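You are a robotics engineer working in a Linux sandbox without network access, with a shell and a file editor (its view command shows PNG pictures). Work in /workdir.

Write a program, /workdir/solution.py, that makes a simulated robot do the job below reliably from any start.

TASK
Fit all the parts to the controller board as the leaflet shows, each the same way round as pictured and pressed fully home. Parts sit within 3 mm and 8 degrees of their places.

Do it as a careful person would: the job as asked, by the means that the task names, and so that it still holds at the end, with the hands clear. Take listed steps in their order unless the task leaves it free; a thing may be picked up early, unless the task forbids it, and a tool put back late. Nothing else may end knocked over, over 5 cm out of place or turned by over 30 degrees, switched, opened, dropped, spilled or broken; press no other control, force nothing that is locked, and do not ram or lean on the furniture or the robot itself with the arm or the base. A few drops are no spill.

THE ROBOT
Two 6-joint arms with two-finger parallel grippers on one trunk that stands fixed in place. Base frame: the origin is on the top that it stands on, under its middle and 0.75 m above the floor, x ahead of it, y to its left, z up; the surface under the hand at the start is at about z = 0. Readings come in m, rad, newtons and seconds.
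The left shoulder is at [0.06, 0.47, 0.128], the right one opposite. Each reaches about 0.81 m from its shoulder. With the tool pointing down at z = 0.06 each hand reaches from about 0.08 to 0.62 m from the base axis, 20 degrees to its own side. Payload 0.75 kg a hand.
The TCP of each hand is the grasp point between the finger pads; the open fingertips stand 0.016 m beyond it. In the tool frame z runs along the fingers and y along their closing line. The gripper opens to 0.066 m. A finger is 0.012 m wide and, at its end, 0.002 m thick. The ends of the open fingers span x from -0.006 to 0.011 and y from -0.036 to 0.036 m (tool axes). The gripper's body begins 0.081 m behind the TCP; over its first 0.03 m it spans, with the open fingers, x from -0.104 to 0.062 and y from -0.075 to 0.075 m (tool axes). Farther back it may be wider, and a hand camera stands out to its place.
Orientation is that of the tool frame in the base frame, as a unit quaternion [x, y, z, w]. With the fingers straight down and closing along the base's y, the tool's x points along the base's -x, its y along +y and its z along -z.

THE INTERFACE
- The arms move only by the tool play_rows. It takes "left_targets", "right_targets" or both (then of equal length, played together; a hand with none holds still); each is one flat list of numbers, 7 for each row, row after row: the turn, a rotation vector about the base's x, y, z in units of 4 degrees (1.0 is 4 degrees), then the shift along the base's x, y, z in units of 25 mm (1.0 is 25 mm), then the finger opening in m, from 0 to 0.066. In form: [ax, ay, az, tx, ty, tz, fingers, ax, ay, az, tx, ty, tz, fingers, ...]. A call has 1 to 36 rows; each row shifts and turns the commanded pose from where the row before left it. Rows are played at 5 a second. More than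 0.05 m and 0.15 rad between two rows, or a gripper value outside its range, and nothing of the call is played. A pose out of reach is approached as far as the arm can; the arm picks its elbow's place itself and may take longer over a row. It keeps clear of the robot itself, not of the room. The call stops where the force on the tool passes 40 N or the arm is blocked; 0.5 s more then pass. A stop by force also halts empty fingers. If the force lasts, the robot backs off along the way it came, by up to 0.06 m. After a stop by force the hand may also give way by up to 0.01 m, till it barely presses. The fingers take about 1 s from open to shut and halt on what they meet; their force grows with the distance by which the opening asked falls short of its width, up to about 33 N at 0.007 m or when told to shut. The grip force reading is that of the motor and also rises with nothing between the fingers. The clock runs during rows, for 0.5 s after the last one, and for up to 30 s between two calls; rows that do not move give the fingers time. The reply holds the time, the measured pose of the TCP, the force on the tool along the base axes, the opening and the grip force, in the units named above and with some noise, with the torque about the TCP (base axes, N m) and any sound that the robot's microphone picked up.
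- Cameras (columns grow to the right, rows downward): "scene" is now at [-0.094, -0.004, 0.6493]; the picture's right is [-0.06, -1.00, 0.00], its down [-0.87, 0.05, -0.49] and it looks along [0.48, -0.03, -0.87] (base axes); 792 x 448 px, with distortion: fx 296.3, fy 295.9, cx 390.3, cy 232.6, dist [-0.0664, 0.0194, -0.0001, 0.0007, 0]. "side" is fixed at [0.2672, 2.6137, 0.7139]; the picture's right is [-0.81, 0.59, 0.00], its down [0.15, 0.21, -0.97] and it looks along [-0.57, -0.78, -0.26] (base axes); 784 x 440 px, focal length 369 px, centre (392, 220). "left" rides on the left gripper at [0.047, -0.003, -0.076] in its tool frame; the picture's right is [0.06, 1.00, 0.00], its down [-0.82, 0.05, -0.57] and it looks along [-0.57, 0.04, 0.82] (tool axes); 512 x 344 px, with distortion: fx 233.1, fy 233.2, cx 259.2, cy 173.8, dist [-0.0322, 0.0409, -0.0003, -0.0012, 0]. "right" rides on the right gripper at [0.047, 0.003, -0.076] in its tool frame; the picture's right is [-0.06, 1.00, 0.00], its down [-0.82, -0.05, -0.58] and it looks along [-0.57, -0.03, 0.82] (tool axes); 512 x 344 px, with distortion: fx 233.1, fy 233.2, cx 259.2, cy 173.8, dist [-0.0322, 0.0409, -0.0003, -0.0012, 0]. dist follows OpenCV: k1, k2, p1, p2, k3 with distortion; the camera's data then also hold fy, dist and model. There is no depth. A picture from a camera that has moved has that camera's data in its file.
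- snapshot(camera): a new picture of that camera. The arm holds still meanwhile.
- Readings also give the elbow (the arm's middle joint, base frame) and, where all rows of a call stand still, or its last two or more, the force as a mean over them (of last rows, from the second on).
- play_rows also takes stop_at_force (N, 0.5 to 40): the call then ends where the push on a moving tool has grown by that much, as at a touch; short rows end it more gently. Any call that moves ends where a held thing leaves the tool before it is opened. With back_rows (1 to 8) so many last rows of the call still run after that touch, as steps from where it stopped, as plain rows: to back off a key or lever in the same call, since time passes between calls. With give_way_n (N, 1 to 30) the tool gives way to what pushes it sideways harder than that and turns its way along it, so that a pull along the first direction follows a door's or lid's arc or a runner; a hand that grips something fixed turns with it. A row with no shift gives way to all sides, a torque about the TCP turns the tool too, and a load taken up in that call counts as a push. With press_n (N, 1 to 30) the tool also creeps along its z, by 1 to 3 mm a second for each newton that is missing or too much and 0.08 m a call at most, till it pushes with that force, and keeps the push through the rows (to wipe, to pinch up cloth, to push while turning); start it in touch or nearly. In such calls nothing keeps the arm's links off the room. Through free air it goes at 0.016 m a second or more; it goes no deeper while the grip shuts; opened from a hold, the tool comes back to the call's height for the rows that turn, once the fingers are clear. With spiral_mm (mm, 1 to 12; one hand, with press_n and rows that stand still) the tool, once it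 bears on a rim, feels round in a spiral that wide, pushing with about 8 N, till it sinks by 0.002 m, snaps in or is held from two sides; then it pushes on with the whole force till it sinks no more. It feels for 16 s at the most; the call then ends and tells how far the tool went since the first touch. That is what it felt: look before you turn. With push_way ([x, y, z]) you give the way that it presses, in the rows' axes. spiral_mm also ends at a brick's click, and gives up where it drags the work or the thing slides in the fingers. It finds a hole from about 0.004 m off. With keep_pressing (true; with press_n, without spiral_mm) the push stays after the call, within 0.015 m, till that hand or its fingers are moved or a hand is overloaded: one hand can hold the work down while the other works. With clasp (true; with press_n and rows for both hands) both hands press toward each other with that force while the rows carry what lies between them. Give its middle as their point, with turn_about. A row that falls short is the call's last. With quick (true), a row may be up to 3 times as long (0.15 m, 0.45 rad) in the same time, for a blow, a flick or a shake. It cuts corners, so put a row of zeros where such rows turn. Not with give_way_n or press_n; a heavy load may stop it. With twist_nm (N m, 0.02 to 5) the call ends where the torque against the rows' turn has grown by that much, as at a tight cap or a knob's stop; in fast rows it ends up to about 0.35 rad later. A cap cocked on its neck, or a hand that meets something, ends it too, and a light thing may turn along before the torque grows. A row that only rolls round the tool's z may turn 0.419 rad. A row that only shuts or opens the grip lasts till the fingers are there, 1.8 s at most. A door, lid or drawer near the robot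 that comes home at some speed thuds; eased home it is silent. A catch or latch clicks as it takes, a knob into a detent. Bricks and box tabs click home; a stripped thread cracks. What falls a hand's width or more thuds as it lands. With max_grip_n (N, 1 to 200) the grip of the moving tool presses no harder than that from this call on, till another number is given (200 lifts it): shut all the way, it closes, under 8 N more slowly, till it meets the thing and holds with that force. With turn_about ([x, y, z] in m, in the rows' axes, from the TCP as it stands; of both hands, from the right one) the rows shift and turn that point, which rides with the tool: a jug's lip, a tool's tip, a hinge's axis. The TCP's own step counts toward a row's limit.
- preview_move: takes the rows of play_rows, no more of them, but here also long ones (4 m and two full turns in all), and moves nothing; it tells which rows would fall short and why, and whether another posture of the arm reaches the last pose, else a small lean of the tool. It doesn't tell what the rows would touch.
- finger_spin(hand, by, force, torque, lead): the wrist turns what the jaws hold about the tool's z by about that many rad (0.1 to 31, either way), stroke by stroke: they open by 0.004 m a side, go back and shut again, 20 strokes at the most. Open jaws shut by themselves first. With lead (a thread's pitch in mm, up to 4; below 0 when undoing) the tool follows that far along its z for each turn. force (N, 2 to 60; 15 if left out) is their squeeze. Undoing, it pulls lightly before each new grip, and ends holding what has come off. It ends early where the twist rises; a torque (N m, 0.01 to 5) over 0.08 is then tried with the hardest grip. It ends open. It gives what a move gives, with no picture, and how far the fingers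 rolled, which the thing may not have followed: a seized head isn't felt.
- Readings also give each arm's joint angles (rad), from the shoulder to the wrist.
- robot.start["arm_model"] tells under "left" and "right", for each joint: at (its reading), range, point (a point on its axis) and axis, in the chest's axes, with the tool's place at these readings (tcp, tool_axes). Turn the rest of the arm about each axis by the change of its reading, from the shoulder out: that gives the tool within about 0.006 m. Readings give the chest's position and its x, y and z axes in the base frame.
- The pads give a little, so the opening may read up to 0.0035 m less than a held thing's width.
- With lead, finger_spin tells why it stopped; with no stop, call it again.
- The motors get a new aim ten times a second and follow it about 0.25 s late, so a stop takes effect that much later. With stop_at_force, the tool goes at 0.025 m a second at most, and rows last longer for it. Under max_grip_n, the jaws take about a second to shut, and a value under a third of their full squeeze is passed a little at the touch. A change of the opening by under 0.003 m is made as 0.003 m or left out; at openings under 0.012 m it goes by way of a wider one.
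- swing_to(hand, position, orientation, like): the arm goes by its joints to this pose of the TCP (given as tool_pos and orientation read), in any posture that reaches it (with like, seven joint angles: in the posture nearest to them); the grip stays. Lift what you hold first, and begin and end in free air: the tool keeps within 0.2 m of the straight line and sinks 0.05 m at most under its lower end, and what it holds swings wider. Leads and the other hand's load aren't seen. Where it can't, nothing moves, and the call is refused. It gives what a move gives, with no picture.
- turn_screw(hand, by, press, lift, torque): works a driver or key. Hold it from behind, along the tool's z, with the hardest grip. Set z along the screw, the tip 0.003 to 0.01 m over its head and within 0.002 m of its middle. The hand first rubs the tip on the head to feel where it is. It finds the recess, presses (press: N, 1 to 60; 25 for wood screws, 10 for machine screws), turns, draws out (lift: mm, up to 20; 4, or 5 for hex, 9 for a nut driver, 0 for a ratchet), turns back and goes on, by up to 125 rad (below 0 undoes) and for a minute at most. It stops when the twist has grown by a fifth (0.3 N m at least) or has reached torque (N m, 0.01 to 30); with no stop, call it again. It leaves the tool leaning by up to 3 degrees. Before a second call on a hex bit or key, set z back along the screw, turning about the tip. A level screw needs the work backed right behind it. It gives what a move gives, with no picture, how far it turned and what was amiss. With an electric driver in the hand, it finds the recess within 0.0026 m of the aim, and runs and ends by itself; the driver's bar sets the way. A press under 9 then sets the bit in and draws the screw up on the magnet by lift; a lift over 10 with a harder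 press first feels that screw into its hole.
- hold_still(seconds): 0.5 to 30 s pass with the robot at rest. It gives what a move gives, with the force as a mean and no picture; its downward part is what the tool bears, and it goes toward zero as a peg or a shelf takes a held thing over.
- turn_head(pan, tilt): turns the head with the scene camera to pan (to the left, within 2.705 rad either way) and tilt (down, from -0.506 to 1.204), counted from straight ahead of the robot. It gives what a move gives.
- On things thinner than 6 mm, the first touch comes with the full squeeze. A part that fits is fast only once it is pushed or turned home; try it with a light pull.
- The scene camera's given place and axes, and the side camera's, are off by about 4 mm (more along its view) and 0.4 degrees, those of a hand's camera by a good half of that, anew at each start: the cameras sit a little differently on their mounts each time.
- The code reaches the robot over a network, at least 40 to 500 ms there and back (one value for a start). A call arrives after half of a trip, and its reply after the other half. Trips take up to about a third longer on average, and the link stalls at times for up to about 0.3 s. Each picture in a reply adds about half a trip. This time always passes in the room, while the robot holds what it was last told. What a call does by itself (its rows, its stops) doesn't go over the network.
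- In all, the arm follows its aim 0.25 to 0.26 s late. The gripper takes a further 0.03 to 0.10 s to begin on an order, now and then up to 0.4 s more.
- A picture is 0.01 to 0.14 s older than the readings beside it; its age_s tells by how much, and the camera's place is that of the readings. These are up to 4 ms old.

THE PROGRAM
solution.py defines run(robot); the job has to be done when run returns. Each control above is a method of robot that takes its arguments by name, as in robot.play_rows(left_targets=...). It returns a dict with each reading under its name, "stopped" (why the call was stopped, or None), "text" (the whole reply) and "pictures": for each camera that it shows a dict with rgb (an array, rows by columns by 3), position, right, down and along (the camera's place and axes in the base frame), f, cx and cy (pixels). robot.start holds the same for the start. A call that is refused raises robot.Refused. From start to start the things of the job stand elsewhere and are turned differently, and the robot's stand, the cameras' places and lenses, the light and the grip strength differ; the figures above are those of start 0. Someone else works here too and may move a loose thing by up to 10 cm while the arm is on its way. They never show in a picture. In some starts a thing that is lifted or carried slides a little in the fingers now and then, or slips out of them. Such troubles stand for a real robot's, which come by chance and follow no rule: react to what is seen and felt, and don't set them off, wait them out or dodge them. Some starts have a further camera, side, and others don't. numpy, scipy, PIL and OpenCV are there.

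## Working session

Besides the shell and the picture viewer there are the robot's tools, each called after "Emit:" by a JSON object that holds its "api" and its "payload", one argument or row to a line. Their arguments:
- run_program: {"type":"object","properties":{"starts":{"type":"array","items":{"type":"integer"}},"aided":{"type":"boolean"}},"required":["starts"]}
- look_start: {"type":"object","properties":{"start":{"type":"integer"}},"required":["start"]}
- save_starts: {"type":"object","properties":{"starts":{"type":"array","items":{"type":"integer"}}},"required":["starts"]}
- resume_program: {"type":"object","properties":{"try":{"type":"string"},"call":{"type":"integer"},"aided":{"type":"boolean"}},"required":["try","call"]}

Start 0 reads:
time: 0.0
left_tool_pos: [0.3251, 0.1366, 0.2203]
left_orientation: [0.003, 1.0, 0.006, -0.004]
left_force: [-0.2, -0.8, 0.3]
left_ft_torque: [0.05, 0.02, 0.04]
left_opening: 0.0659
left_grasp_force: 0.0
left_joint angles: [0.899, 0.241, 0.0, 1.279, 0.0, 1.637, 0.894]
left_elbow: [0.1411, 0.369, 0.4051]
right_tool_pos: [0.3662, -0.1988, 0.2205]
right_orientation: [-0.003, 1.0, -0.005, -0.006]
right_force: [0.2, -0.6, 0.1]
right_ft_torque: [-0.03, -0.02, -0.04]
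right_opening: 0.0659
right_grasp_force: 0.0
right_joint angles: [0.724, 0.18, 0.0, 1.365, 0.0, 1.613, 0.719]
right_elbow: [0.1439, -0.3958, 0.4131]
chest position: [0.0, -0.0001, 0.1281]
chest axes: [[1.0, 0.0, 0.0], [0.0, 1.0, 0.0], [0.0, 0.0, 1.0]]
head pan, tilt: [-0.061, 1.065]
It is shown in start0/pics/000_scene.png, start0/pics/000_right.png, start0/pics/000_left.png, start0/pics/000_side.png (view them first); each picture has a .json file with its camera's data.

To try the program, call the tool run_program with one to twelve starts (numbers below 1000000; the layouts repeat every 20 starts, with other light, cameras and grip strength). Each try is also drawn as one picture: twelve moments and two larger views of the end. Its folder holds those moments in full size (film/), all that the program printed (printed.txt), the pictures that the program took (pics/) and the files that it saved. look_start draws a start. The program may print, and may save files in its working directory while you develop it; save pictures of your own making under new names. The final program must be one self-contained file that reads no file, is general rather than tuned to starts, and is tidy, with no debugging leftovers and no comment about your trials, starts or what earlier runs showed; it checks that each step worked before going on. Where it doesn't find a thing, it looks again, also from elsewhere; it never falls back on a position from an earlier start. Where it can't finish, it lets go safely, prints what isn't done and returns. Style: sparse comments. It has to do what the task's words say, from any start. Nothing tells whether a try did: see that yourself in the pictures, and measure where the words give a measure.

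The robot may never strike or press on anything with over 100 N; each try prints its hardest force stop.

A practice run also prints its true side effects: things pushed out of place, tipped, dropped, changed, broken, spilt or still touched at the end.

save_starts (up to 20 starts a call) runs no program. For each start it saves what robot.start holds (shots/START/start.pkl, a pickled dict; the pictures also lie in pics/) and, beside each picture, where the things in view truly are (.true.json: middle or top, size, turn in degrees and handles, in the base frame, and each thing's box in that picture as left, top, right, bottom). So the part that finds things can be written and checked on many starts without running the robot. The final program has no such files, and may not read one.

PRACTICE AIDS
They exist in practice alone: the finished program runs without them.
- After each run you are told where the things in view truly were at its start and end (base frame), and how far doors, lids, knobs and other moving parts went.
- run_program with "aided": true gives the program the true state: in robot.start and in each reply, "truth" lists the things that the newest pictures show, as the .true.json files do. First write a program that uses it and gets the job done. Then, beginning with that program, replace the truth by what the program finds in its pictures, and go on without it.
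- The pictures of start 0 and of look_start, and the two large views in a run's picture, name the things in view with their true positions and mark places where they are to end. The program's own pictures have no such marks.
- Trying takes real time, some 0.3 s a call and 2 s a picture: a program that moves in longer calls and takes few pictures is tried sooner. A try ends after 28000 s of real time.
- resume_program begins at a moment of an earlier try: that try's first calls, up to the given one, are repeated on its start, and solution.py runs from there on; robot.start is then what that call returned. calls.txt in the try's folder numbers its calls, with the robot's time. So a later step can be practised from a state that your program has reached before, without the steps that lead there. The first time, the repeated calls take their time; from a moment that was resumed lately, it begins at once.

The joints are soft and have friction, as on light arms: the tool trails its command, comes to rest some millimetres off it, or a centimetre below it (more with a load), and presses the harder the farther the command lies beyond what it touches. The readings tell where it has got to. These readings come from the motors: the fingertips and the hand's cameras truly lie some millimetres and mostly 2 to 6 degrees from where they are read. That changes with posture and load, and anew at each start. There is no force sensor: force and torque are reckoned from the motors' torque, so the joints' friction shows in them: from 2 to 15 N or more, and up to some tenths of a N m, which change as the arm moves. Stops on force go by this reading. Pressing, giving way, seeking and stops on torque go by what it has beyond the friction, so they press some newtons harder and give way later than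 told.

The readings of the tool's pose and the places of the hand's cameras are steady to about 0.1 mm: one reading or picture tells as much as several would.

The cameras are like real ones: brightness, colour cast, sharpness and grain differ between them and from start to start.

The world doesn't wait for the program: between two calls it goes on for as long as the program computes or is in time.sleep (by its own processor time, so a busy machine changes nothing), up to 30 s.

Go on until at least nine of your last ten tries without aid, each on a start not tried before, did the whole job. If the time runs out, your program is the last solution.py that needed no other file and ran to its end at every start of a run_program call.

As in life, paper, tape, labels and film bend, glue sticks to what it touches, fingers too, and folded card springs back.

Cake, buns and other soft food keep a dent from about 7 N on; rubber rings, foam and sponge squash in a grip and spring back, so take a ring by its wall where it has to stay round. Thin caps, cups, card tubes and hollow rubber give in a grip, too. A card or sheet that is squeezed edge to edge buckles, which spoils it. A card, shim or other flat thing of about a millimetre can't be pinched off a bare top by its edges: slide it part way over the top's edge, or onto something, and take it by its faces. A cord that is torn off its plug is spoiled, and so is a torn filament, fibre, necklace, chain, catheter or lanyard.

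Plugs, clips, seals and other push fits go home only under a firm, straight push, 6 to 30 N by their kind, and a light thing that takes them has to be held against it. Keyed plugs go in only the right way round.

```bash
cd /workdir; ls -laR . | head -60; nproc; free -g; python3 -V; pip list 2>/dev/null
```

```text
.:
total 16
drwxr-xr-x  4 agent agent 4096 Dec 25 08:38 .
drwxr-xr-x 22 root  root  4096 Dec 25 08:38 ..
drwxr-xr-x  2 agent agent 4096 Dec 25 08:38 pics
drwxr-xr-x  3 agent agent 4096 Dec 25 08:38 start0

./pics:
total 8
drwxr-xr-x 2 agent agent 4096 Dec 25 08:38 .
drwxr-xr-x 4 agent agent 4096 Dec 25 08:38 ..

./start0:
total 12
drwxr-xr-x 3 agent agent 4096 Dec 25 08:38 .
drwxr-xr-x 4 agent agent 4096 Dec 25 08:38 ..
drwxr-xr-x 2 agent agent 4096 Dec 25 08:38 pics

./start0/pics:
total 1352
drwxr-xr-x 2 agent agent   4096 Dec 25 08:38 .
drwxr-xr-x 3 agent agent   4096 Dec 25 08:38 ..
-rw-r--r-- 1 agent agent    278 Jan  1  1970 000_left.json
-rw-r--r-- 1 agent agent 253279 Jan  1  1970 000_left.png
-rw-r--r-- 1 agent agent    279 Jan  1  1970 000_right.json
-rw-r--r-- 1 agent agent 232727 Jan  1  1970 000_right.png
-rw-r--r-- 1 agent agent    278 Jan  1  1970 000_scene.json
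-rw-r--r-- 1 agent agent 461250 Jan  1  1970 000_scene.png
-rw-r--r-- 1 agent agent    198 Jan  1  1970 000_side.json
-rw-r--r-- 1 agent agent 409422 Jan  1  1970 000_side.png
2
               total        used        free      shared  buff/cache   available
Mem:               3           0           3           0           0           3
Swap:              0           0           0
Python 3.13.15
```

View /workdir/start0/pics/000_scene.png

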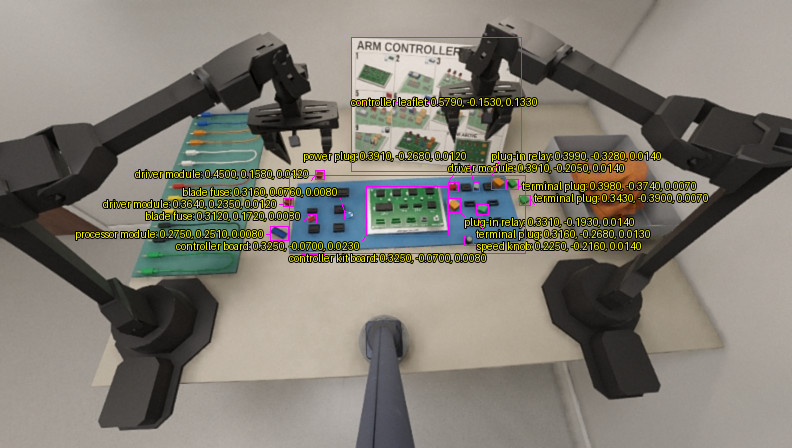

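View /workdir/start0/pics/000_right.png

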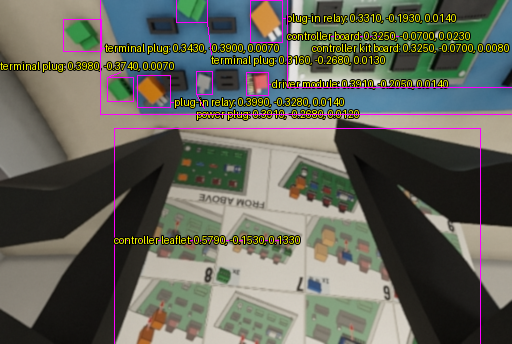

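View /workdir/start0/pics/000_left.png

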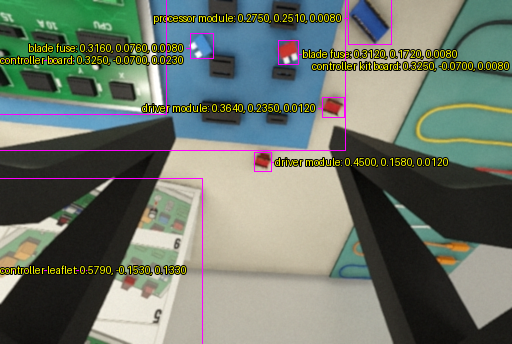

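View /workdir/start0/pics/000_side.png

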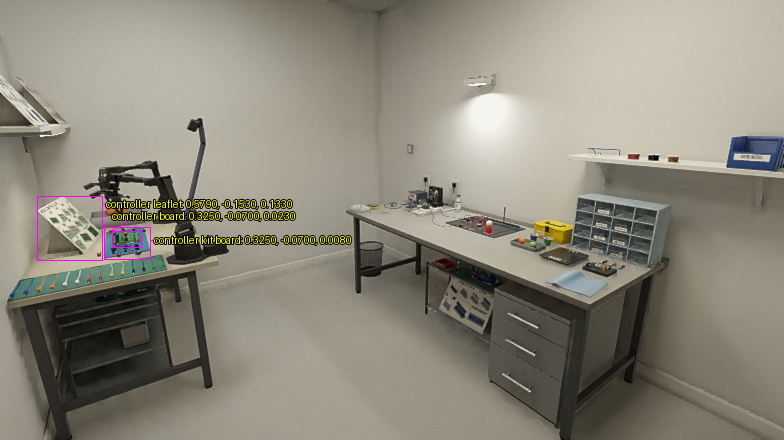

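Emit:
{"api": "save_starts", "payload": {
  "starts": [0,1,2,3,4,5,6,7,8,9,10,11,12,13,14,15,16,17,18,19]
}}

```text
shots/0: start.pkl, pics/000_scene.true.json, pics/000_right.true.json, pics/000_left.true.json, pics/000_side.true.json
shots/1: start.pkl, pics/000_scene.true.json, pics/000_right.true.json, pics/000_left.true.json, pics/000_side.true.json
shots/2: start.pkl, pics/000_scene.true.json, pics/000_right.true.json, pics/000_left.true.json, pics/000_side.true.json
shots/3: start.pkl, pics/000_scene.true.json, pics/000_right.true.json, pics/000_left.true.json, pics/000_side.true.json
shots/4: start.pkl, pics/000_scene.true.json, pics/000_right.true.json, pics/000_left.true.json, pics/000_side.true.json
shots/5: start.pkl, pics/000_scene.true.json, pics/000_right.true.json, pics/000_left.true.json, pics/000_side.true.json
shots/6: start.pkl, pics/000_scene.true.json, pics/000_right.true.json, pics/000_left.true.json, pics/000_side.true.json
shots/7: start.pkl, pics/000_scene.true.json, pics/000_right.true.json, pics/000_left.true.json, pics/000_side.true.json
shots/8: start.pkl, pics/000_scene.true.json, pics/000_right.true.json, pics/000_left.true.json, pics/000_side.true.json
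shots/9: start.pkl, pics/000_scene.true.json, pics/000_right.true.json, pics/000_left.true.json, pics/000_side.true.json
shots/10: start.pkl, pics/000_scene.true.json, pics/000_right.true.json, pics/000_left.true.json, pics/000_side.true.json
shots/11: start.pkl, pics/000_scene.true.json, pics/000_right.true.json, pics/000_left.true.json, pics/000_side.true.json
shots/12: start.pkl, pics/000_scene.true.json, pics/000_right.true.json, pics/000_left.true.json
shots/13: start.pkl, pics/000_scene.true.json, pics/000_right.true.json, pics/000_left.true.json, pics/000_side.true.json
shots/14: start.pkl, pics/000_scene.true.json, pics/000_right.true.json, pics/000_left.true.json, pics/000_side.true.json
shots/15: start.pkl, pics/000_scene.true.json, pics/000_right.true.json, pics/000_left.true.json, pics/000_side.true.json
shots/16: start.pkl, pics/000_scene.true.json, pics/000_right.true.json, pics/000_left.true.json, pics/000_side.true.json
shots/17: start.pkl, pics/000_scene.true.json, pics/000_right.true.json, pics/000_left.true.json, pics/000_side.true.json
shots/18: start.pkl, pics/000_scene.true.json, pics/000_right.true.json, pics/000_left.true.json, pics/000_side.true.json
shots/19: start.pkl, pics/000_scene.true.json, pics/000_right.true.json, pics/000_left.true.json, pics/000_side.true.json
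```

```bash
cd /workdir; cat start0/pics/*.json; python3 -c "
import numpy, scipy, PIL, cv2
print(numpy.__version__, scipy.__version__, PIL.__version__, cv2.__version__)"; python3 -c "help('modules')" 2>/dev/null | head -100; which gcc g++ cc
```

```text
{"position": [0.2785, 0.1318, 0.2966], "right": [-0.0543, 0.9985, 0.0122], "down": [0.8219, 0.0377, 0.5684], "along": [0.5671, 0.0409, -0.8227], "f": 233.1, "cx": 259.2, "cy": 173.8, "fy": 233.2, "dist": [-0.0322, 0.0409, -0.0003, -0.0012, 0], "model": "radial", "age_s": 0.037}{"position": [0.3208, -0.1962, 0.2965], "right": [0.056, 0.9983, -0.0123], "down": [0.8234, -0.0392, 0.5661], "along": [0.5647, -0.0418, -0.8243], "f": 233.1, "cx": 259.2, "cy": 173.8, "fy": 233.2, "dist": [-0.0322, 0.0409, -0.0003, -0.0012, 0], "model": "radial", "age_s": 0.05}{"position": [-0.094, -0.004, 0.6493], "right": [-0.0611, -0.9981, 0.0], "down": [-0.8727, 0.0535, -0.4853], "along": [0.4844, -0.0297, -0.8744], "f": 296.3, "cx": 390.3, "cy": 232.6, "fy": 295.9, "dist": [-0.0664, 0.0194, -0.0001, 0.0007, 0], "model": "radial", "age_s": 0.039}{"position": [0.2672, 2.6137, 0.7139], "right": [-0.8084, 0.5887, 0.0], "down": [0.1512, 0.2076, -0.9665], "along": [-0.5689, -0.7813, -0.2568], "f": 368.8, "cx": 392.0, "cy": 220.0, "age_s": 0.035}2.3.5 1.16.1 12.3.0 4.12.0

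Please wait a moment while I gather a list of all available modules...

OpenGL              _stat               fcntl               readline
PIL                 _statistics         filecmp             reprlib
__future__          _string             fileinput           resource
__hello__           _strptime           fnmatch             rlcompleter
__phello__          _struct             fractions           robot_link
_abc                _suggestions        fsspec              runpy
_aix_support        _symtable           ftplib              sched
_android_support    _sysconfig          functools           scipy
_apple_support      _sysconfigdata__linux_x86_64-linux-gnu gc                  secrets
_ast                _testbuffer         genericpath         select
_asyncio            _testcapi           getopt              selectors
_bisect             _testclinic         getpass             shelve
_blake2             _testclinic_limited gettext             shlex
_bz2                _testexternalinspection glfw                shutil
_codecs             _testimportmultiple glob                signal
_codecs_cn          _testinternalcapi   graphlib            site
_codecs_hk          _testlimitedcapi    grp                 smtplib
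_codecs_iso2022     _testmultiphase     gzip                socket
_codecs_jp          _testsinglephase    hashlib             socketserver
_codecs_kr          _thread             heapq               sqlite3
_codecs_tw          _threading_local    hmac                sre_compile
_collections        _tokenize           html                sre_constants
_collections_abc    _tracemalloc        http                sre_parse
_colorize           _typing             idlelib             ssl
_compat_pickle      _uuid               imaplib             stat
_compression        _warnings           importlib           statistics
_contextvars        _weakref            importlib_resources string
_csv                _weakrefset         inspect             stringprep
_ctypes             _xxtestfuzz         io                  struct
_ctypes_test        _zoneinfo           ipaddress           subprocess
_curses             abc                 itertools           symtable
_curses_panel       absl                json                sys
_datetime           antigravity         keyword             sysconfig
_dbm                argparse            linecache           syslog
_decimal            array               locale              tabnanny
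_elementtree        ast                 logging             tarfile
_functools          asyncio             lzma                tempfile
_gdbm               atexit              mailbox             termios
_hashlib            base64              marshal             test
_heapq              bdb                 math                textwrap
_imp                binascii            mimetypes           this
_interpchannels     bisect              mmap                threading
_interpqueues       builtins            modulefinder        time
_interpreters       bz2                 mujoco              timeit
_io                 cProfile            multiprocessing     tkinter
_ios_support        calendar            netrc               token
_json               cmath               ntpath              tokenize
_locale             cmd                 nturl2path          tomllib
_lsprof             code                numbers             trace
_lzma               codecs              numpy               traceback
_markupbase         codeop              opcode              tracemalloc
_md5                collections         operator            tty
_multibytecodec     colorsys            optparse            turtle
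_multiprocessing    compileall          os                  turtledemo
_opcode             concurrent          pathlib             types
_opcode_metadata    configparser        pdb                 typing
_operator           contextlib          pickle              typing_extensions
_osx_support        contextvars         pickletools         unicodedata
_pickle             copy                pkgutil             unittest
_posixshmem         copyreg             platform            urllib
_posixsubprocess    csv                 plistlib            uuid
_py_abc             ctypes              poplib              venv
_pydatetime         curses              posix               warnings
_pydecimal          cv2                 posixpath           wave
_pyio               dataclasses         pprint              weakref
_pylong             datetime            profile             webbrowser
_pyrepl             dbm                 pstats              wsgiref
_queue              decimal             pty                 xml
_random             difflib             pwd                 xmlrpc
_sha1               dis                 py_compile          xxlimited
_sha2               doctest             pyclbr              xxlimited_35
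_sha3               email               pydoc               xxsubtype
_signal             encodings           pydoc_data          zipapp
_sitebuiltins       ensurepip           pyexpat             zipfile
_socket             enum                queue               zipimport
_sqlite3            errno               quopri              zipp
_sre                etils               random              zlib
_ssl                faulthandler        re                  zoneinfo

Enter any module name to get more help.  Or, type "modules spam" to search
for modules whose name or summary contain the string "spam".
which: no gcc in (/usr/local/sbin:/usr/local/bin:/usr/sbin:/usr/bin:/sbin:/bin)
which: no g++ in (/usr/local/sbin:/usr/local/bin:/usr/sbin:/usr/bin:/sbin:/bin)
which: no cc in (/usr/local/sbin:/usr/local/bin:/usr/sbin:/usr/bin:/sbin:/bin)
```

```bash
cd /workdir; ls shots/0 shots/0/pics; cat shots/0/pics/000_scene.true.json; python3 -c "
import pickle
d=pickle.load(open('shots/0/start.pkl','rb'))
for k,v in d.items():
    if k=='pictures':
        for c,p in v.items(): print(c,{a:(b if a!='rgb' else b.shape) for a,b in p.items()})
    else: print(k,':',v)
"
```

```text
shots/0:
pics
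start.pkl

shots/0/pics:
000_left.json
000_left.png
000_left.true.json
000_right.json
000_right.png
000_right.true.json
000_scene.json
000_scene.png
000_scene.true.json
000_side.json
000_side.png
000_side.true.json
{"time_s": 0.0, "things": [{"name": "processor module", "centre": [0.275, 0.251, 0.008], "size": [0.044, 0.018, 0.016], "yaw": 58.0, "tilt": 180, "foot_top_z": [0.0, 0.016], "box": [270, 226, 288, 240]}, {"name": "driver module", "centre": [0.391, -0.205, 0.014], "size": [0.02, 0.015, 0.023], "yaw": -174.0, "tilt": 95, "foot_top_z": [0.005, 0.022], "box": [448, 182, 458, 191]}, {"name": "driver module", "centre": [0.364, 0.235, 0.012], "size": [0.02, 0.015, 0.023], "yaw": 78.0, "tilt": 180, "foot_top_z": [0.0, 0.023], "box": [283, 198, 293, 206]}, {"name": "driver module", "centre": [0.45, 0.158, 0.012], "size": [0.02, 0.015, 0.023], "yaw": 78.0, "tilt": 180, "foot_top_z": [0.0, 0.023], "box": [315, 170, 324, 179]}, {"name": "plug-in relay", "centre": [0.331, -0.193, 0.014], "size": [0.02, 0.016, 0.032], "yaw": -53.0, "tilt": 90, "foot_top_z": [0.006, 0.022], "box": [447, 198, 460, 212]}, {"name": "plug-in relay", "centre": [0.399, -0.328, 0.014], "size": [0.02, 0.016, 0.032], "yaw": -55.0, "tilt": 90, "foot_top_z": [0.006, 0.022], "box": [491, 177, 505, 189]}, {"name": "blade fuse", "centre": [0.312, 0.172, 0.008], "size": [0.019, 0.005, 0.019], "yaw": -61.0, "tilt": 90, "foot_top_z": [0.006, 0.011], "box": [307, 214, 316, 223]}, {"name": "blade fuse", "centre": [0.316, 0.076, 0.008], "size": [0.019, 0.005, 0.019], "yaw": -145.0, "tilt": 90, "foot_top_z": [0.006, 0.011], "box": [344, 211, 353, 219]}, {"name": "terminal plug", "centre": [0.343, -0.39, 0.007], "size": [0.021, 0.014, 0.022], "yaw": -67.0, "tilt": 90, "foot_top_z": [0.0, 0.014], "box": [519, 195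, 530, 205]}, {"name": "terminal plug", "centre": [0.398, -0.374, 0.007], "size": [0.021, 0.014, 0.022], "yaw": -156.0, "tilt": 90, "foot_top_z": [0.0, 0.014], "box": [506, 179, 518, 189]}, {"name": "terminal plug", "centre": [0.316, -0.268, 0.013], "size": [0.021, 0.014, 0.022], "yaw": -36.0, "tilt": 90, "foot_top_z": [0.006, 0.02], "box": [476, 204, 488, 214]}, {"name": "power plug", "centre": [0.391, -0.268, 0.012], "size": [0.011, 0.014, 0.022], "yaw": -21.0, "tilt": 90, "foot_top_z": [0.006, 0.017], "box": [473, 182, 479, 191]}, {"name": "speed knob", "centre": [0.225, -0.216, 0.014], "size": [0.017, 0.017, 0.016], "yaw": 58.0, "tilt": 0, "foot_top_z": [0.006, 0.022], "box": [464, 235, 473, 245]}, {"name": "controller board", "centre": [0.325, -0.07, 0.023], "size": [0.2, 0.14, 0.033], "yaw": -90.0, "tilt": 0, "foot_top_z": [0.006, 0.039], "box": [366, 186, 448, 235]}, {"name": "controller leaflet", "centre": [0.579, -0.153, 0.133], "size": [0.42, 0.193, 0.265], "yaw": -99.0, "tilt": 0, "foot_top_z": [0.0, 0.265], "box": [351, 37, 521, 171]}, {"name": "controller kit board", "centre": [0.325, -0.07, 0.008], "size": [0.58, 0.21, 0.016], "yaw": -90.0, "tilt": 0, "foot_top_z": [0.0, 0.016], "box": [289, 175, 525, 253]}]}stopped : None
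text : time: 0.0
left_tool_pos: [0.3251, 0.1366, 0.2203]
left_orientation: [0.003, 1.0, 0.006, -0.004]
left_force: [-0.2, -0.8, 0.3]
left_ft_torque: [0.05, 0.02, 0.04]
left_opening: 0.0659
left_grasp_force: 0.0
left_joint angles: [0.899, 0.241, 0.0, 1.279, 0.0, 1.637, 0.894]
left_elbow: [0.1411, 0.369, 0.4051]
right_tool_pos: [0.3662, -0.1988, 0.2205]
right_orientation: [-0.003, 1.0, -0.005, -0.006]
right_force: [0.2, -0.6, 0.1]
right_ft_torque: [-0.03, -0.02, -0.04]
right_opening: 0.0659
right_grasp_force: 0.0
right_joint angles: [0.724, 0.18, 0.0, 1.365, 0.0, 1.613, 0.719]
right_elbow: [0.1439, -0.3958, 0.4131]
chest position: [0.0, -0.0001, 0.1281]
chest axes: [[1.0, 0.0, 0.0], [0.0, 1.0, 0.0], [0.0, 0.0, 1.0]]
head pan, tilt: [-0.061, 1.065]
time : 0.0
left_tool_pos : [0.3251, 0.1366, 0.2203]
left_orientation : [0.003, 1.0, 0.006, -0.004]
left_force : [-0.2, -0.8, 0.3]
left_ft_torque : [0.05, 0.02, 0.04]
left_opening : 0.0659
left_grasp_force : 0.0
left_joint angles : [0.899, 0.241, 0.0, 1.279, 0.0, 1.637, 0.894]
left_elbow : [0.1411, 0.369, 0.4051]
right_tool_pos : [0.3662, -0.1988, 0.2205]
right_orientation : [-0.003, 1.0, -0.005, -0.006]
right_force : [0.2, -0.6, 0.1]
right_ft_torque : [-0.03, -0.02, -0.04]
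right_opening : 0.0659
right_grasp_force : 0.0
right_joint angles : [0.724, 0.18, 0.0, 1.365, 0.0, 1.613, 0.719]
right_elbow : [0.1439, -0.3958, 0.4131]
chest position : [0.0, -0.0001, 0.1281]
chest axes : [[1.0, 0.0, 0.0], [0.0, 1.0, 0.0], [0.0, 0.0, 1.0]]
head pan, tilt : [-0.061, 1.065]
scene {'position': array([-0.094 , -0.004 ,  0.6493]), 'right': array([-0.0611, -0.9981,  0.    ]), 'down': array([-0.8727,  0.0535, -0.4853]), 'along': array([ 0.4844, -0.0297, -0.8744]), 'f': 296.3, 'cx': 390.3, 'cy': 232.6, 'fy': 295.9, 'dist': array([-0.0664,  0.0194, -0.0001,  0.0007,  0.    ]), 'model': 'radial', 'age_s': 0.039, 'rgb': (448, 792, 3)}
right {'position': array([ 0.3208, -0.1962,  0.2965]), 'right': array([ 0.056 ,  0.9983, -0.0123]), 'down': array([ 0.8234, -0.0392,  0.5661]), 'along': array([ 0.5647, -0.0418, -0.8243]), 'f': 233.1, 'cx': 259.2, 'cy': 173.8, 'fy': 233.2, 'dist': array([-0.0322,  0.0409, -0.0003, -0.0012,  0.    ]), 'model': 'radial', 'age_s': 0.05, 'rgb': (344, 512, 3)}
left {'position': array([0.2785, 0.1318, 0.2966]), 'right': array([-0.0543,  0.9985,  0.0122]), 'down': array([0.8219, 0.0377, 0.5684]), 'along': array([ 0.5671,  0.0409, -0.8227]), 'f': 233.1, 'cx': 259.2, 'cy': 173.8, 'fy': 233.2, 'dist': array([-0.0322,  0.0409, -0.0003, -0.0012,  0.    ]), 'model': 'radial', 'age_s': 0.037, 'rgb': (344, 512, 3)}
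side {'position': array([0.2672, 2.6137, 0.7139]), 'right': array([-0.8084,  0.5887,  0.    ]), 'down': array([ 0.1512,  0.2076, -0.9665]), 'along': array([-0.5689, -0.7813, -0.2568]), 'f': 368.8, 'cx': 392.0, 'cy': 220.0, 'age_s': 0.035, 'rgb': (440, 784, 3)}
arm_model : {'left': {'at': [0.89954, 0.24138, 0.0, 1.2795, -0.00052, 1.63694, 0.89431], 'range': [[-3.05433, 3.05433], [-1.81514, 1.22173], [0.0, 0.0], [0.03491, 3.10669], [-3.05433, 3.05433], [-1.8326, 2.19911], [-3.05433, 3.05433]], 'point': [[0.06, 0.47, -0.048], [0.06, 0.47, 0.0], [0.06, 0.47, 0.0], [0.1406, 0.3686, 0.2771], [0.2648, 0.2121, 0.2871], [0.3269, 0.1339, 0.292], [0.3259, 0.1353, 0.1873]], 'axis': [[0.0, 0.0, -1.0], [0.783, 0.622, 0.0], [0.0, 0.0, 0.0], [0.783, 0.622, 0.0], [-0.6212, 0.7821, -0.0498], [0.783, 0.622, 0.0005], [0.0097, -0.013, 0.9999]], 'slides': [False, False, False, False, False, False, False], 'tcp': [0.3251, 0.1365, 0.0923], 'tool_axes': [[-1.0, 0.0044, 0.009], [0.0045, 0.9999, 0.013], [-0.0089, 0.013, -0.9999]]}, 'right': {'at': [0.72449, 0.17959, 0.0, 1.36572, 0.0007, 1.61234, 0.71908], 'range': [[-3.05433, 3.05433], [-1.81514, 1.22173], [0.0, 0.0], [0.03491, 3.10669], [-3.05433, 3.05433], [-1.8326, 2.19911], [-3.05433, 3.05433]], 'point': [[0.06, -0.47, -0.048], [0.06, -0.47, 0.0], [0.06, -0.47, 0.0], [0.144, -0.3957, 0.2846], [0.2937, -0.2632, 0.2897], [0.3686, -0.1969, 0.2922], [0.3673, -0.198, 0.1875]], 'axis': [[0.0, 0.0, 1.0], [-0.6627, 0.7489, 0.0], [0.0, 0.0, 0.0], [-0.6627, 0.7489, 0.0], [0.7486, 0.6625, 0.0255], [-0.6627, 0.7489, 0.0007], [-0.0125, -0.0102, -0.9999]], 'slides': [False, False, False, False, False, False, False], 'tcp': [0.3662, -0.1989, 0.0925], 'tool_axes': [[-0.9999, -0.0045, 0.0117], [-0.0046, 0.9999, -0.0101], [-0.0117, -0.0102, -0.9999]]}}
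```

```bash
cd /workdir; python3 -c "
import json,pickle
for s in range(20):
    d=json.load(open(f'shots/{s}/pics/000_scene.true.json'))
    p=pickle.load(open(f'shots/{s}/start.pkl','rb'))
    print('---',s,p['left_tool_pos'],p['right_tool_pos'],p['arm_model']['left']['point'][1],p['arm_model']['right']['point'][1], p['chest position'], p['pictures']['scene']['position'],p['pictures']['scene']['f'],p['pictures']['scene']['rgb'].shape,p['pictures']['left']['f'],p['pictures']['left']['rgb'].shape)
    if s<8:
      for t in d['things']:
        print('  ',t['name'].ljust(22),t['centre'],t['size'],t['yaw'],t['tilt'],t['foot_top_z'])
    else:
      print([ (t['name'][:6],t['tilt']) for t in d['things']])
      print([ (t['centre'],t['yaw']) for t in d['things'] if t['name'].startswith('controller')])
"
```

```text
--- 0 [0.3251, 0.1366, 0.2203] [0.3662, -0.1988, 0.2205] [0.06, 0.47, 0.0] [0.06, -0.47, 0.0] [0.0, -0.0001, 0.1281] [-0.094  -0.004   0.6493] 296.3 (448, 792, 3) 233.1 (344, 512, 3)
   processor module       [0.275, 0.251, 0.008] [0.044, 0.018, 0.016] 58.0 180 [0.0, 0.016]
   driver module          [0.391, -0.205, 0.014] [0.02, 0.015, 0.023] -174.0 95 [0.005, 0.022]
   driver module          [0.364, 0.235, 0.012] [0.02, 0.015, 0.023] 78.0 180 [0.0, 0.023]
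   driver module          [0.45, 0.158, 0.012] [0.02, 0.015, 0.023] 78.0 180 [0.0, 0.023]
   plug-in relay          [0.331, -0.193, 0.014] [0.02, 0.016, 0.032] -53.0 90 [0.006, 0.022]
   plug-in relay          [0.399, -0.328, 0.014] [0.02, 0.016, 0.032] -55.0 90 [0.006, 0.022]
   blade fuse             [0.312, 0.172, 0.008] [0.019, 0.005, 0.019] -61.0 90 [0.006, 0.011]
   blade fuse             [0.316, 0.076, 0.008] [0.019, 0.005, 0.019] -145.0 90 [0.006, 0.011]
   terminal plug          [0.343, -0.39, 0.007] [0.021, 0.014, 0.022] -67.0 90 [0.0, 0.014]
   terminal plug          [0.398, -0.374, 0.007] [0.021, 0.014, 0.022] -156.0 90 [0.0, 0.014]
   terminal plug          [0.316, -0.268, 0.013] [0.021, 0.014, 0.022] -36.0 90 [0.006, 0.02]
   power plug             [0.391, -0.268, 0.012] [0.011, 0.014, 0.022] -21.0 90 [0.006, 0.017]
   speed knob             [0.225, -0.216, 0.014] [0.017, 0.017, 0.016] 58.0 0 [0.006, 0.022]
   controller board       [0.325, -0.07, 0.023] [0.2, 0.14, 0.033] -90.0 0 [0.006, 0.039]
   controller leaflet     [0.579, -0.153, 0.133] [0.42, 0.193, 0.265] -99.0 0 [0.0, 0.265]
   controller kit board   [0.325, -0.07, 0.008] [0.58, 0.21, 0.016] -90.0 0 [0.0, 0.016]
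--- 1 [0.3153, 0.1594, 0.2493] [0.322, -0.1435, 0.2207] [0.06, 0.47, 0.0] [0.06, -0.47, 0.0] [0.0001, 0.0001, 0.1279] [-0.0908 -0.0287  0.6592] 323.3 (448, 792, 3) 233.1 (344, 512, 3)
   processor module       [0.407, 0.166, 0.014] [0.044, 0.018, 0.016] -83.0 0 [0.006, 0.022]
   driver module          [0.321, 0.124, 0.014] [0.02, 0.015, 0.023] 90.0 95 [0.005, 0.022]
   driver module          [0.349, -0.22, 0.014] [0.02, 0.015, 0.023] -119.0 95 [0.005, 0.022]
   driver module          [0.347, 0.192, 0.014] [0.02, 0.015, 0.023] -102.0 95 [0.005, 0.022]
   plug-in relay          [0.42, -0.065, 0.014] [0.02, 0.016, 0.032] 157.0 90 [0.006, 0.022]
   plug-in relay          [0.283, -0.353, 0.014] [0.02, 0.016, 0.032] -1.0 90 [0.006, 0.022]
   blade fuse             [0.352, 0.232, 0.002] [0.019, 0.005, 0.019] 164.0 90 [0.0, 0.005]
   blade fuse             [0.414, 0.226, 0.005] [0.019, 0.005, 0.019] -166.0 107 [0.0, 0.01]
   terminal plug          [0.422, -0.18, 0.013] [0.021, 0.014, 0.022] -138.0 90 [0.006, 0.02]
   terminal plug          [0.279, -0.194, 0.013] [0.021, 0.014, 0.022] 62.0 90 [0.006, 0.02]
   terminal plug          [0.301, -0.386, 0.007] [0.021, 0.014, 0.022] -5.0 90 [0.0, 0.014]
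   power plug             [0.393, -0.377, 0.006] [0.011, 0.014, 0.022] 153.0 90 [0.0, 0.011]
   speed knob             [0.221, -0.195, 0.014] [0.017, 0.017, 0.016] -123.0 0 [0.006, 0.022]
   controller board       [0.325, -0.07, 0.023] [0.2, 0.14, 0.033] -90.0 0 [0.006, 0.039]
   controller kit board   [0.325, -0.07, 0.008] [0.58, 0.21, 0.016] -90.0 0 [0.0, 0.016]
   controller leaflet     [0.593, -0.167, 0.133] [0.42, 0.193, 0.265] -94.0 0 [0.0, 0.265]
--- 2 [0.331, 0.1212, 0.2199] [0.3669, -0.1975, 0.2206] [0.06, 0.47, 0.0] [0.06, -0.47, 0.0] [0.0, -0.0, 0.1279] [-0.0892 -0.0083  0.6548] 364.7 (448, 792, 3) 233.1 (344, 512, 3)
   processor module       [0.346, 0.26, 0.008] [0.044, 0.018, 0.016] 118.0 0 [0.0, 0.016]
   driver module          [0.426, 0.07, 0.014] [0.02, 0.015, 0.023] 163.0 95 [0.005, 0.022]
   driver module          [0.276, 0.255, 0.008] [0.02, 0.015, 0.023] 42.0 95 [-0.001, 0.016]
   driver module          [0.453, -0.049, 0.012] [0.02, 0.015, 0.023] 96.0 180 [0.0, 0.023]
   plug-in relay          [0.335, 0.068, 0.014] [0.02, 0.016, 0.032] 24.0 90 [0.006, 0.022]
   plug-in relay          [0.279, -0.212, 0.014] [0.02, 0.016, 0.032] 103.0 90 [0.006, 0.022]
   blade fuse             [0.31, 0.238, 0.002] [0.019, 0.005, 0.019] -52.0 90 [0.0, 0.005]
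   blade fuse             [0.405, 0.206, 0.008] [0.019, 0.005, 0.019] 108.0 90 [0.006, 0.011]
   terminal plug          [0.302, -0.331, 0.013] [0.021, 0.014, 0.022] 1.0 90 [0.006, 0.02]
   terminal plug          [0.423, -0.239, 0.013] [0.021, 0.014, 0.022] 104.0 90 [0.006, 0.02]
   terminal plug          [0.364, -0.242, 0.013] [0.021, 0.014, 0.022] 9.0 90 [0.006, 0.02]
   power plug             [0.39, -0.201, 0.012] [0.011, 0.014, 0.022] 163.0 90 [0.006, 0.017]
   speed knob             [0.244, -0.248, 0.014] [0.017, 0.017, 0.016] 104.0 0 [0.006, 0.022]
   controller board       [0.325, -0.07, 0.023] [0.2, 0.14, 0.033] -90.0 0 [0.006, 0.039]
   controller kit board   [0.325, -0.07, 0.008] [0.58, 0.21, 0.016] -90.0 0 [0.0, 0.016]
   controller leaflet     [0.556, -0.064, 0.133] [0.42, 0.193, 0.265] -91.0 0 [0.0, 0.265]
--- 3 [0.2683, 0.2312, 0.3344] [0.2883, -0.0151, 0.2191] [0.06, 0.47, 0.0] [0.06, -0.47, 0.0] [0.0001, -0.0, 0.1279] [-0.0872 -0.0029  0.6567] 370.1 (448, 792, 3) 233.1 (344, 512, 3)
   processor module       [0.374, 0.343, 0.008] [0.044, 0.018, 0.016] 58.0 0 [0.0, 0.016]
   driver module          [0.345, 0.164, 0.014] [0.02, 0.015, 0.023] -113.0 95 [0.005, 0.022]
   driver module          [0.314, 0.364, 0.012] [0.02, 0.015, 0.023] -149.0 180 [0.0, 0.023]
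   driver module          [0.423, 0.352, 0.01] [0.02, 0.015, 0.023] 120.0 94 [-0.001, 0.021]
   plug-in relay          [0.397, -0.104, 0.014] [0.02, 0.016, 0.032] 39.0 90 [0.006, 0.022]
   plug-in relay          [0.419, 0.102, 0.014] [0.02, 0.016, 0.032] 17.0 90 [0.006, 0.022]
   blade fuse             [0.304, 0.2, 0.008] [0.019, 0.005, 0.019] 66.0 90 [0.006, 0.011]
   blade fuse             [0.417, 0.257, 0.008] [0.019, 0.005, 0.019] 56.0 90 [0.006, 0.011]
   terminal plug          [0.409, -0.182, 0.013] [0.021, 0.014, 0.022] -78.0 90 [0.006, 0.02]
   terminal plug          [0.398, -0.296, 0.007] [0.021, 0.014, 0.022] 178.0 90 [0.0, 0.014]
   terminal plug          [0.314, -0.104, 0.013] [0.021, 0.014, 0.022] 77.0 90 [0.006, 0.02]
   power plug             [0.416, -0.248, 0.012] [0.011, 0.014, 0.022] 52.0 90 [0.006, 0.017]
   speed knob             [0.223, 0.137, 0.014] [0.017, 0.017, 0.016] -88.0 0 [0.006, 0.022]
   controller board       [0.325, 0.03, 0.023] [0.2, 0.14, 0.033] -90.0 0 [0.006, 0.039]
   controller kit board   [0.325, 0.03, 0.008] [0.58, 0.21, 0.016] -90.0 0 [0.0, 0.016]
   controller leaflet     [0.586, -0.035, 0.133] [0.42, 0.193, 0.265] -88.0 0 [0.0, 0.265]
--- 4 [0.3459, 0.0699, 0.2192] [0.3112, -0.1663, 0.2832] [0.06, 0.47, 0.0] [0.06, -0.47, 0.0] [0.0002, -0.0002, 0.1281] [-1.8482 -0.4885  1.4819] 400.4 (448, 792, 3) 233.1 (344, 512, 3)
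   processor module       [0.42, 0.129, 0.014] [0.044, 0.018, 0.016] -91.0 0 [0.006, 0.022]
   driver module          [0.372, 0.141, 0.014] [0.02, 0.015, 0.023] 4.0 95 [0.005, 0.022]
   driver module          [0.346, 0.061, 0.014] [0.02, 0.015, 0.023] 106.0 95 [0.005, 0.022]
   driver module          [0.296, 0.271, 0.012] [0.02, 0.015, 0.023] -127.0 180 [0.0, 0.023]
   plug-in relay          [0.378, -0.197, 0.014] [0.02, 0.016, 0.032] -74.0 90 [0.006, 0.022]
   plug-in relay          [0.423, -0.129, 0.014] [0.02, 0.016, 0.032] 4.0 90 [0.006, 0.022]
   blade fuse             [0.277, 0.052, 0.008] [0.019, 0.005, 0.019] -15.0 90 [0.006, 0.011]
   blade fuse             [0.28, 0.213, 0.008] [0.019, 0.005, 0.019] 112.0 90 [0.006, 0.011]
   terminal plug          [0.298, -0.289, 0.013] [0.021, 0.014, 0.022] -164.0 90 [0.006, 0.02]
   terminal plug          [0.412, -0.378, 0.007] [0.021, 0.014, 0.022] 101.0 90 [0.0, 0.014]
   terminal plug          [0.358, -0.276, 0.013] [0.021, 0.014, 0.022] 80.0 90 [0.006, 0.02]
   power plug             [0.333, -0.332, 0.012] [0.011, 0.014, 0.022] -14.0 90 [0.006, 0.017]
   controller board       [0.325, -0.07, 0.023] [0.2, 0.14, 0.033] -90.0 0 [0.006, 0.039]
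   controller kit board   [0.325, -0.07, 0.008] [0.58, 0.21, 0.016] -90.0 0 [0.0, 0.016]
   controller leaflet     [0.609, -0.159, 0.133] [0.42, 0.193, 0.265] -87.0 0 [0.0, 0.265]Traceback (most recent call last):
  File "<string>", line 9, in <module>
    print('  ',t['name'].ljust(22),t['centre'],t['size'],t['yaw'],t['tilt'],t['foot_top_z'])
                                               ~^^^^^^^^
KeyError: 'size'
```

```bash
cd /workdir; mkdir -p v; python3 -c "
import cv2,numpy as np
ims=[]
for s in range(20):
    im=cv2.imread(f'shots/{s}/pics/000_scene.png'); print(im.shape)
    im=cv2.resize(im,(792,448))
    ims.append(im)
for k in range(0,20,6):
    g=ims[k:k+6]
    while len(g)<6: g.append(np.zeros_like(ims[0]))
    cv2.imwrite(f'v/scenes{k}.png',np.vstack([np.hstack(g[i:i+2]) for i in (0,2,4)]))
"
```

```text
(448, 792, 3)
(448, 792, 3)
(448, 792, 3)
(448, 792, 3)
(448, 792, 3)
(448, 792, 3)
(448, 792, 3)
(448, 792, 3)
(448, 792, 3)
(448, 792, 3)
(448, 792, 3)
(448, 792, 3)
(448, 792, 3)
(448, 792, 3)
(448, 792, 3)
(448, 792, 3)
(448, 792, 3)
(448, 792, 3)
(448, 792, 3)
(448, 792, 3)
```

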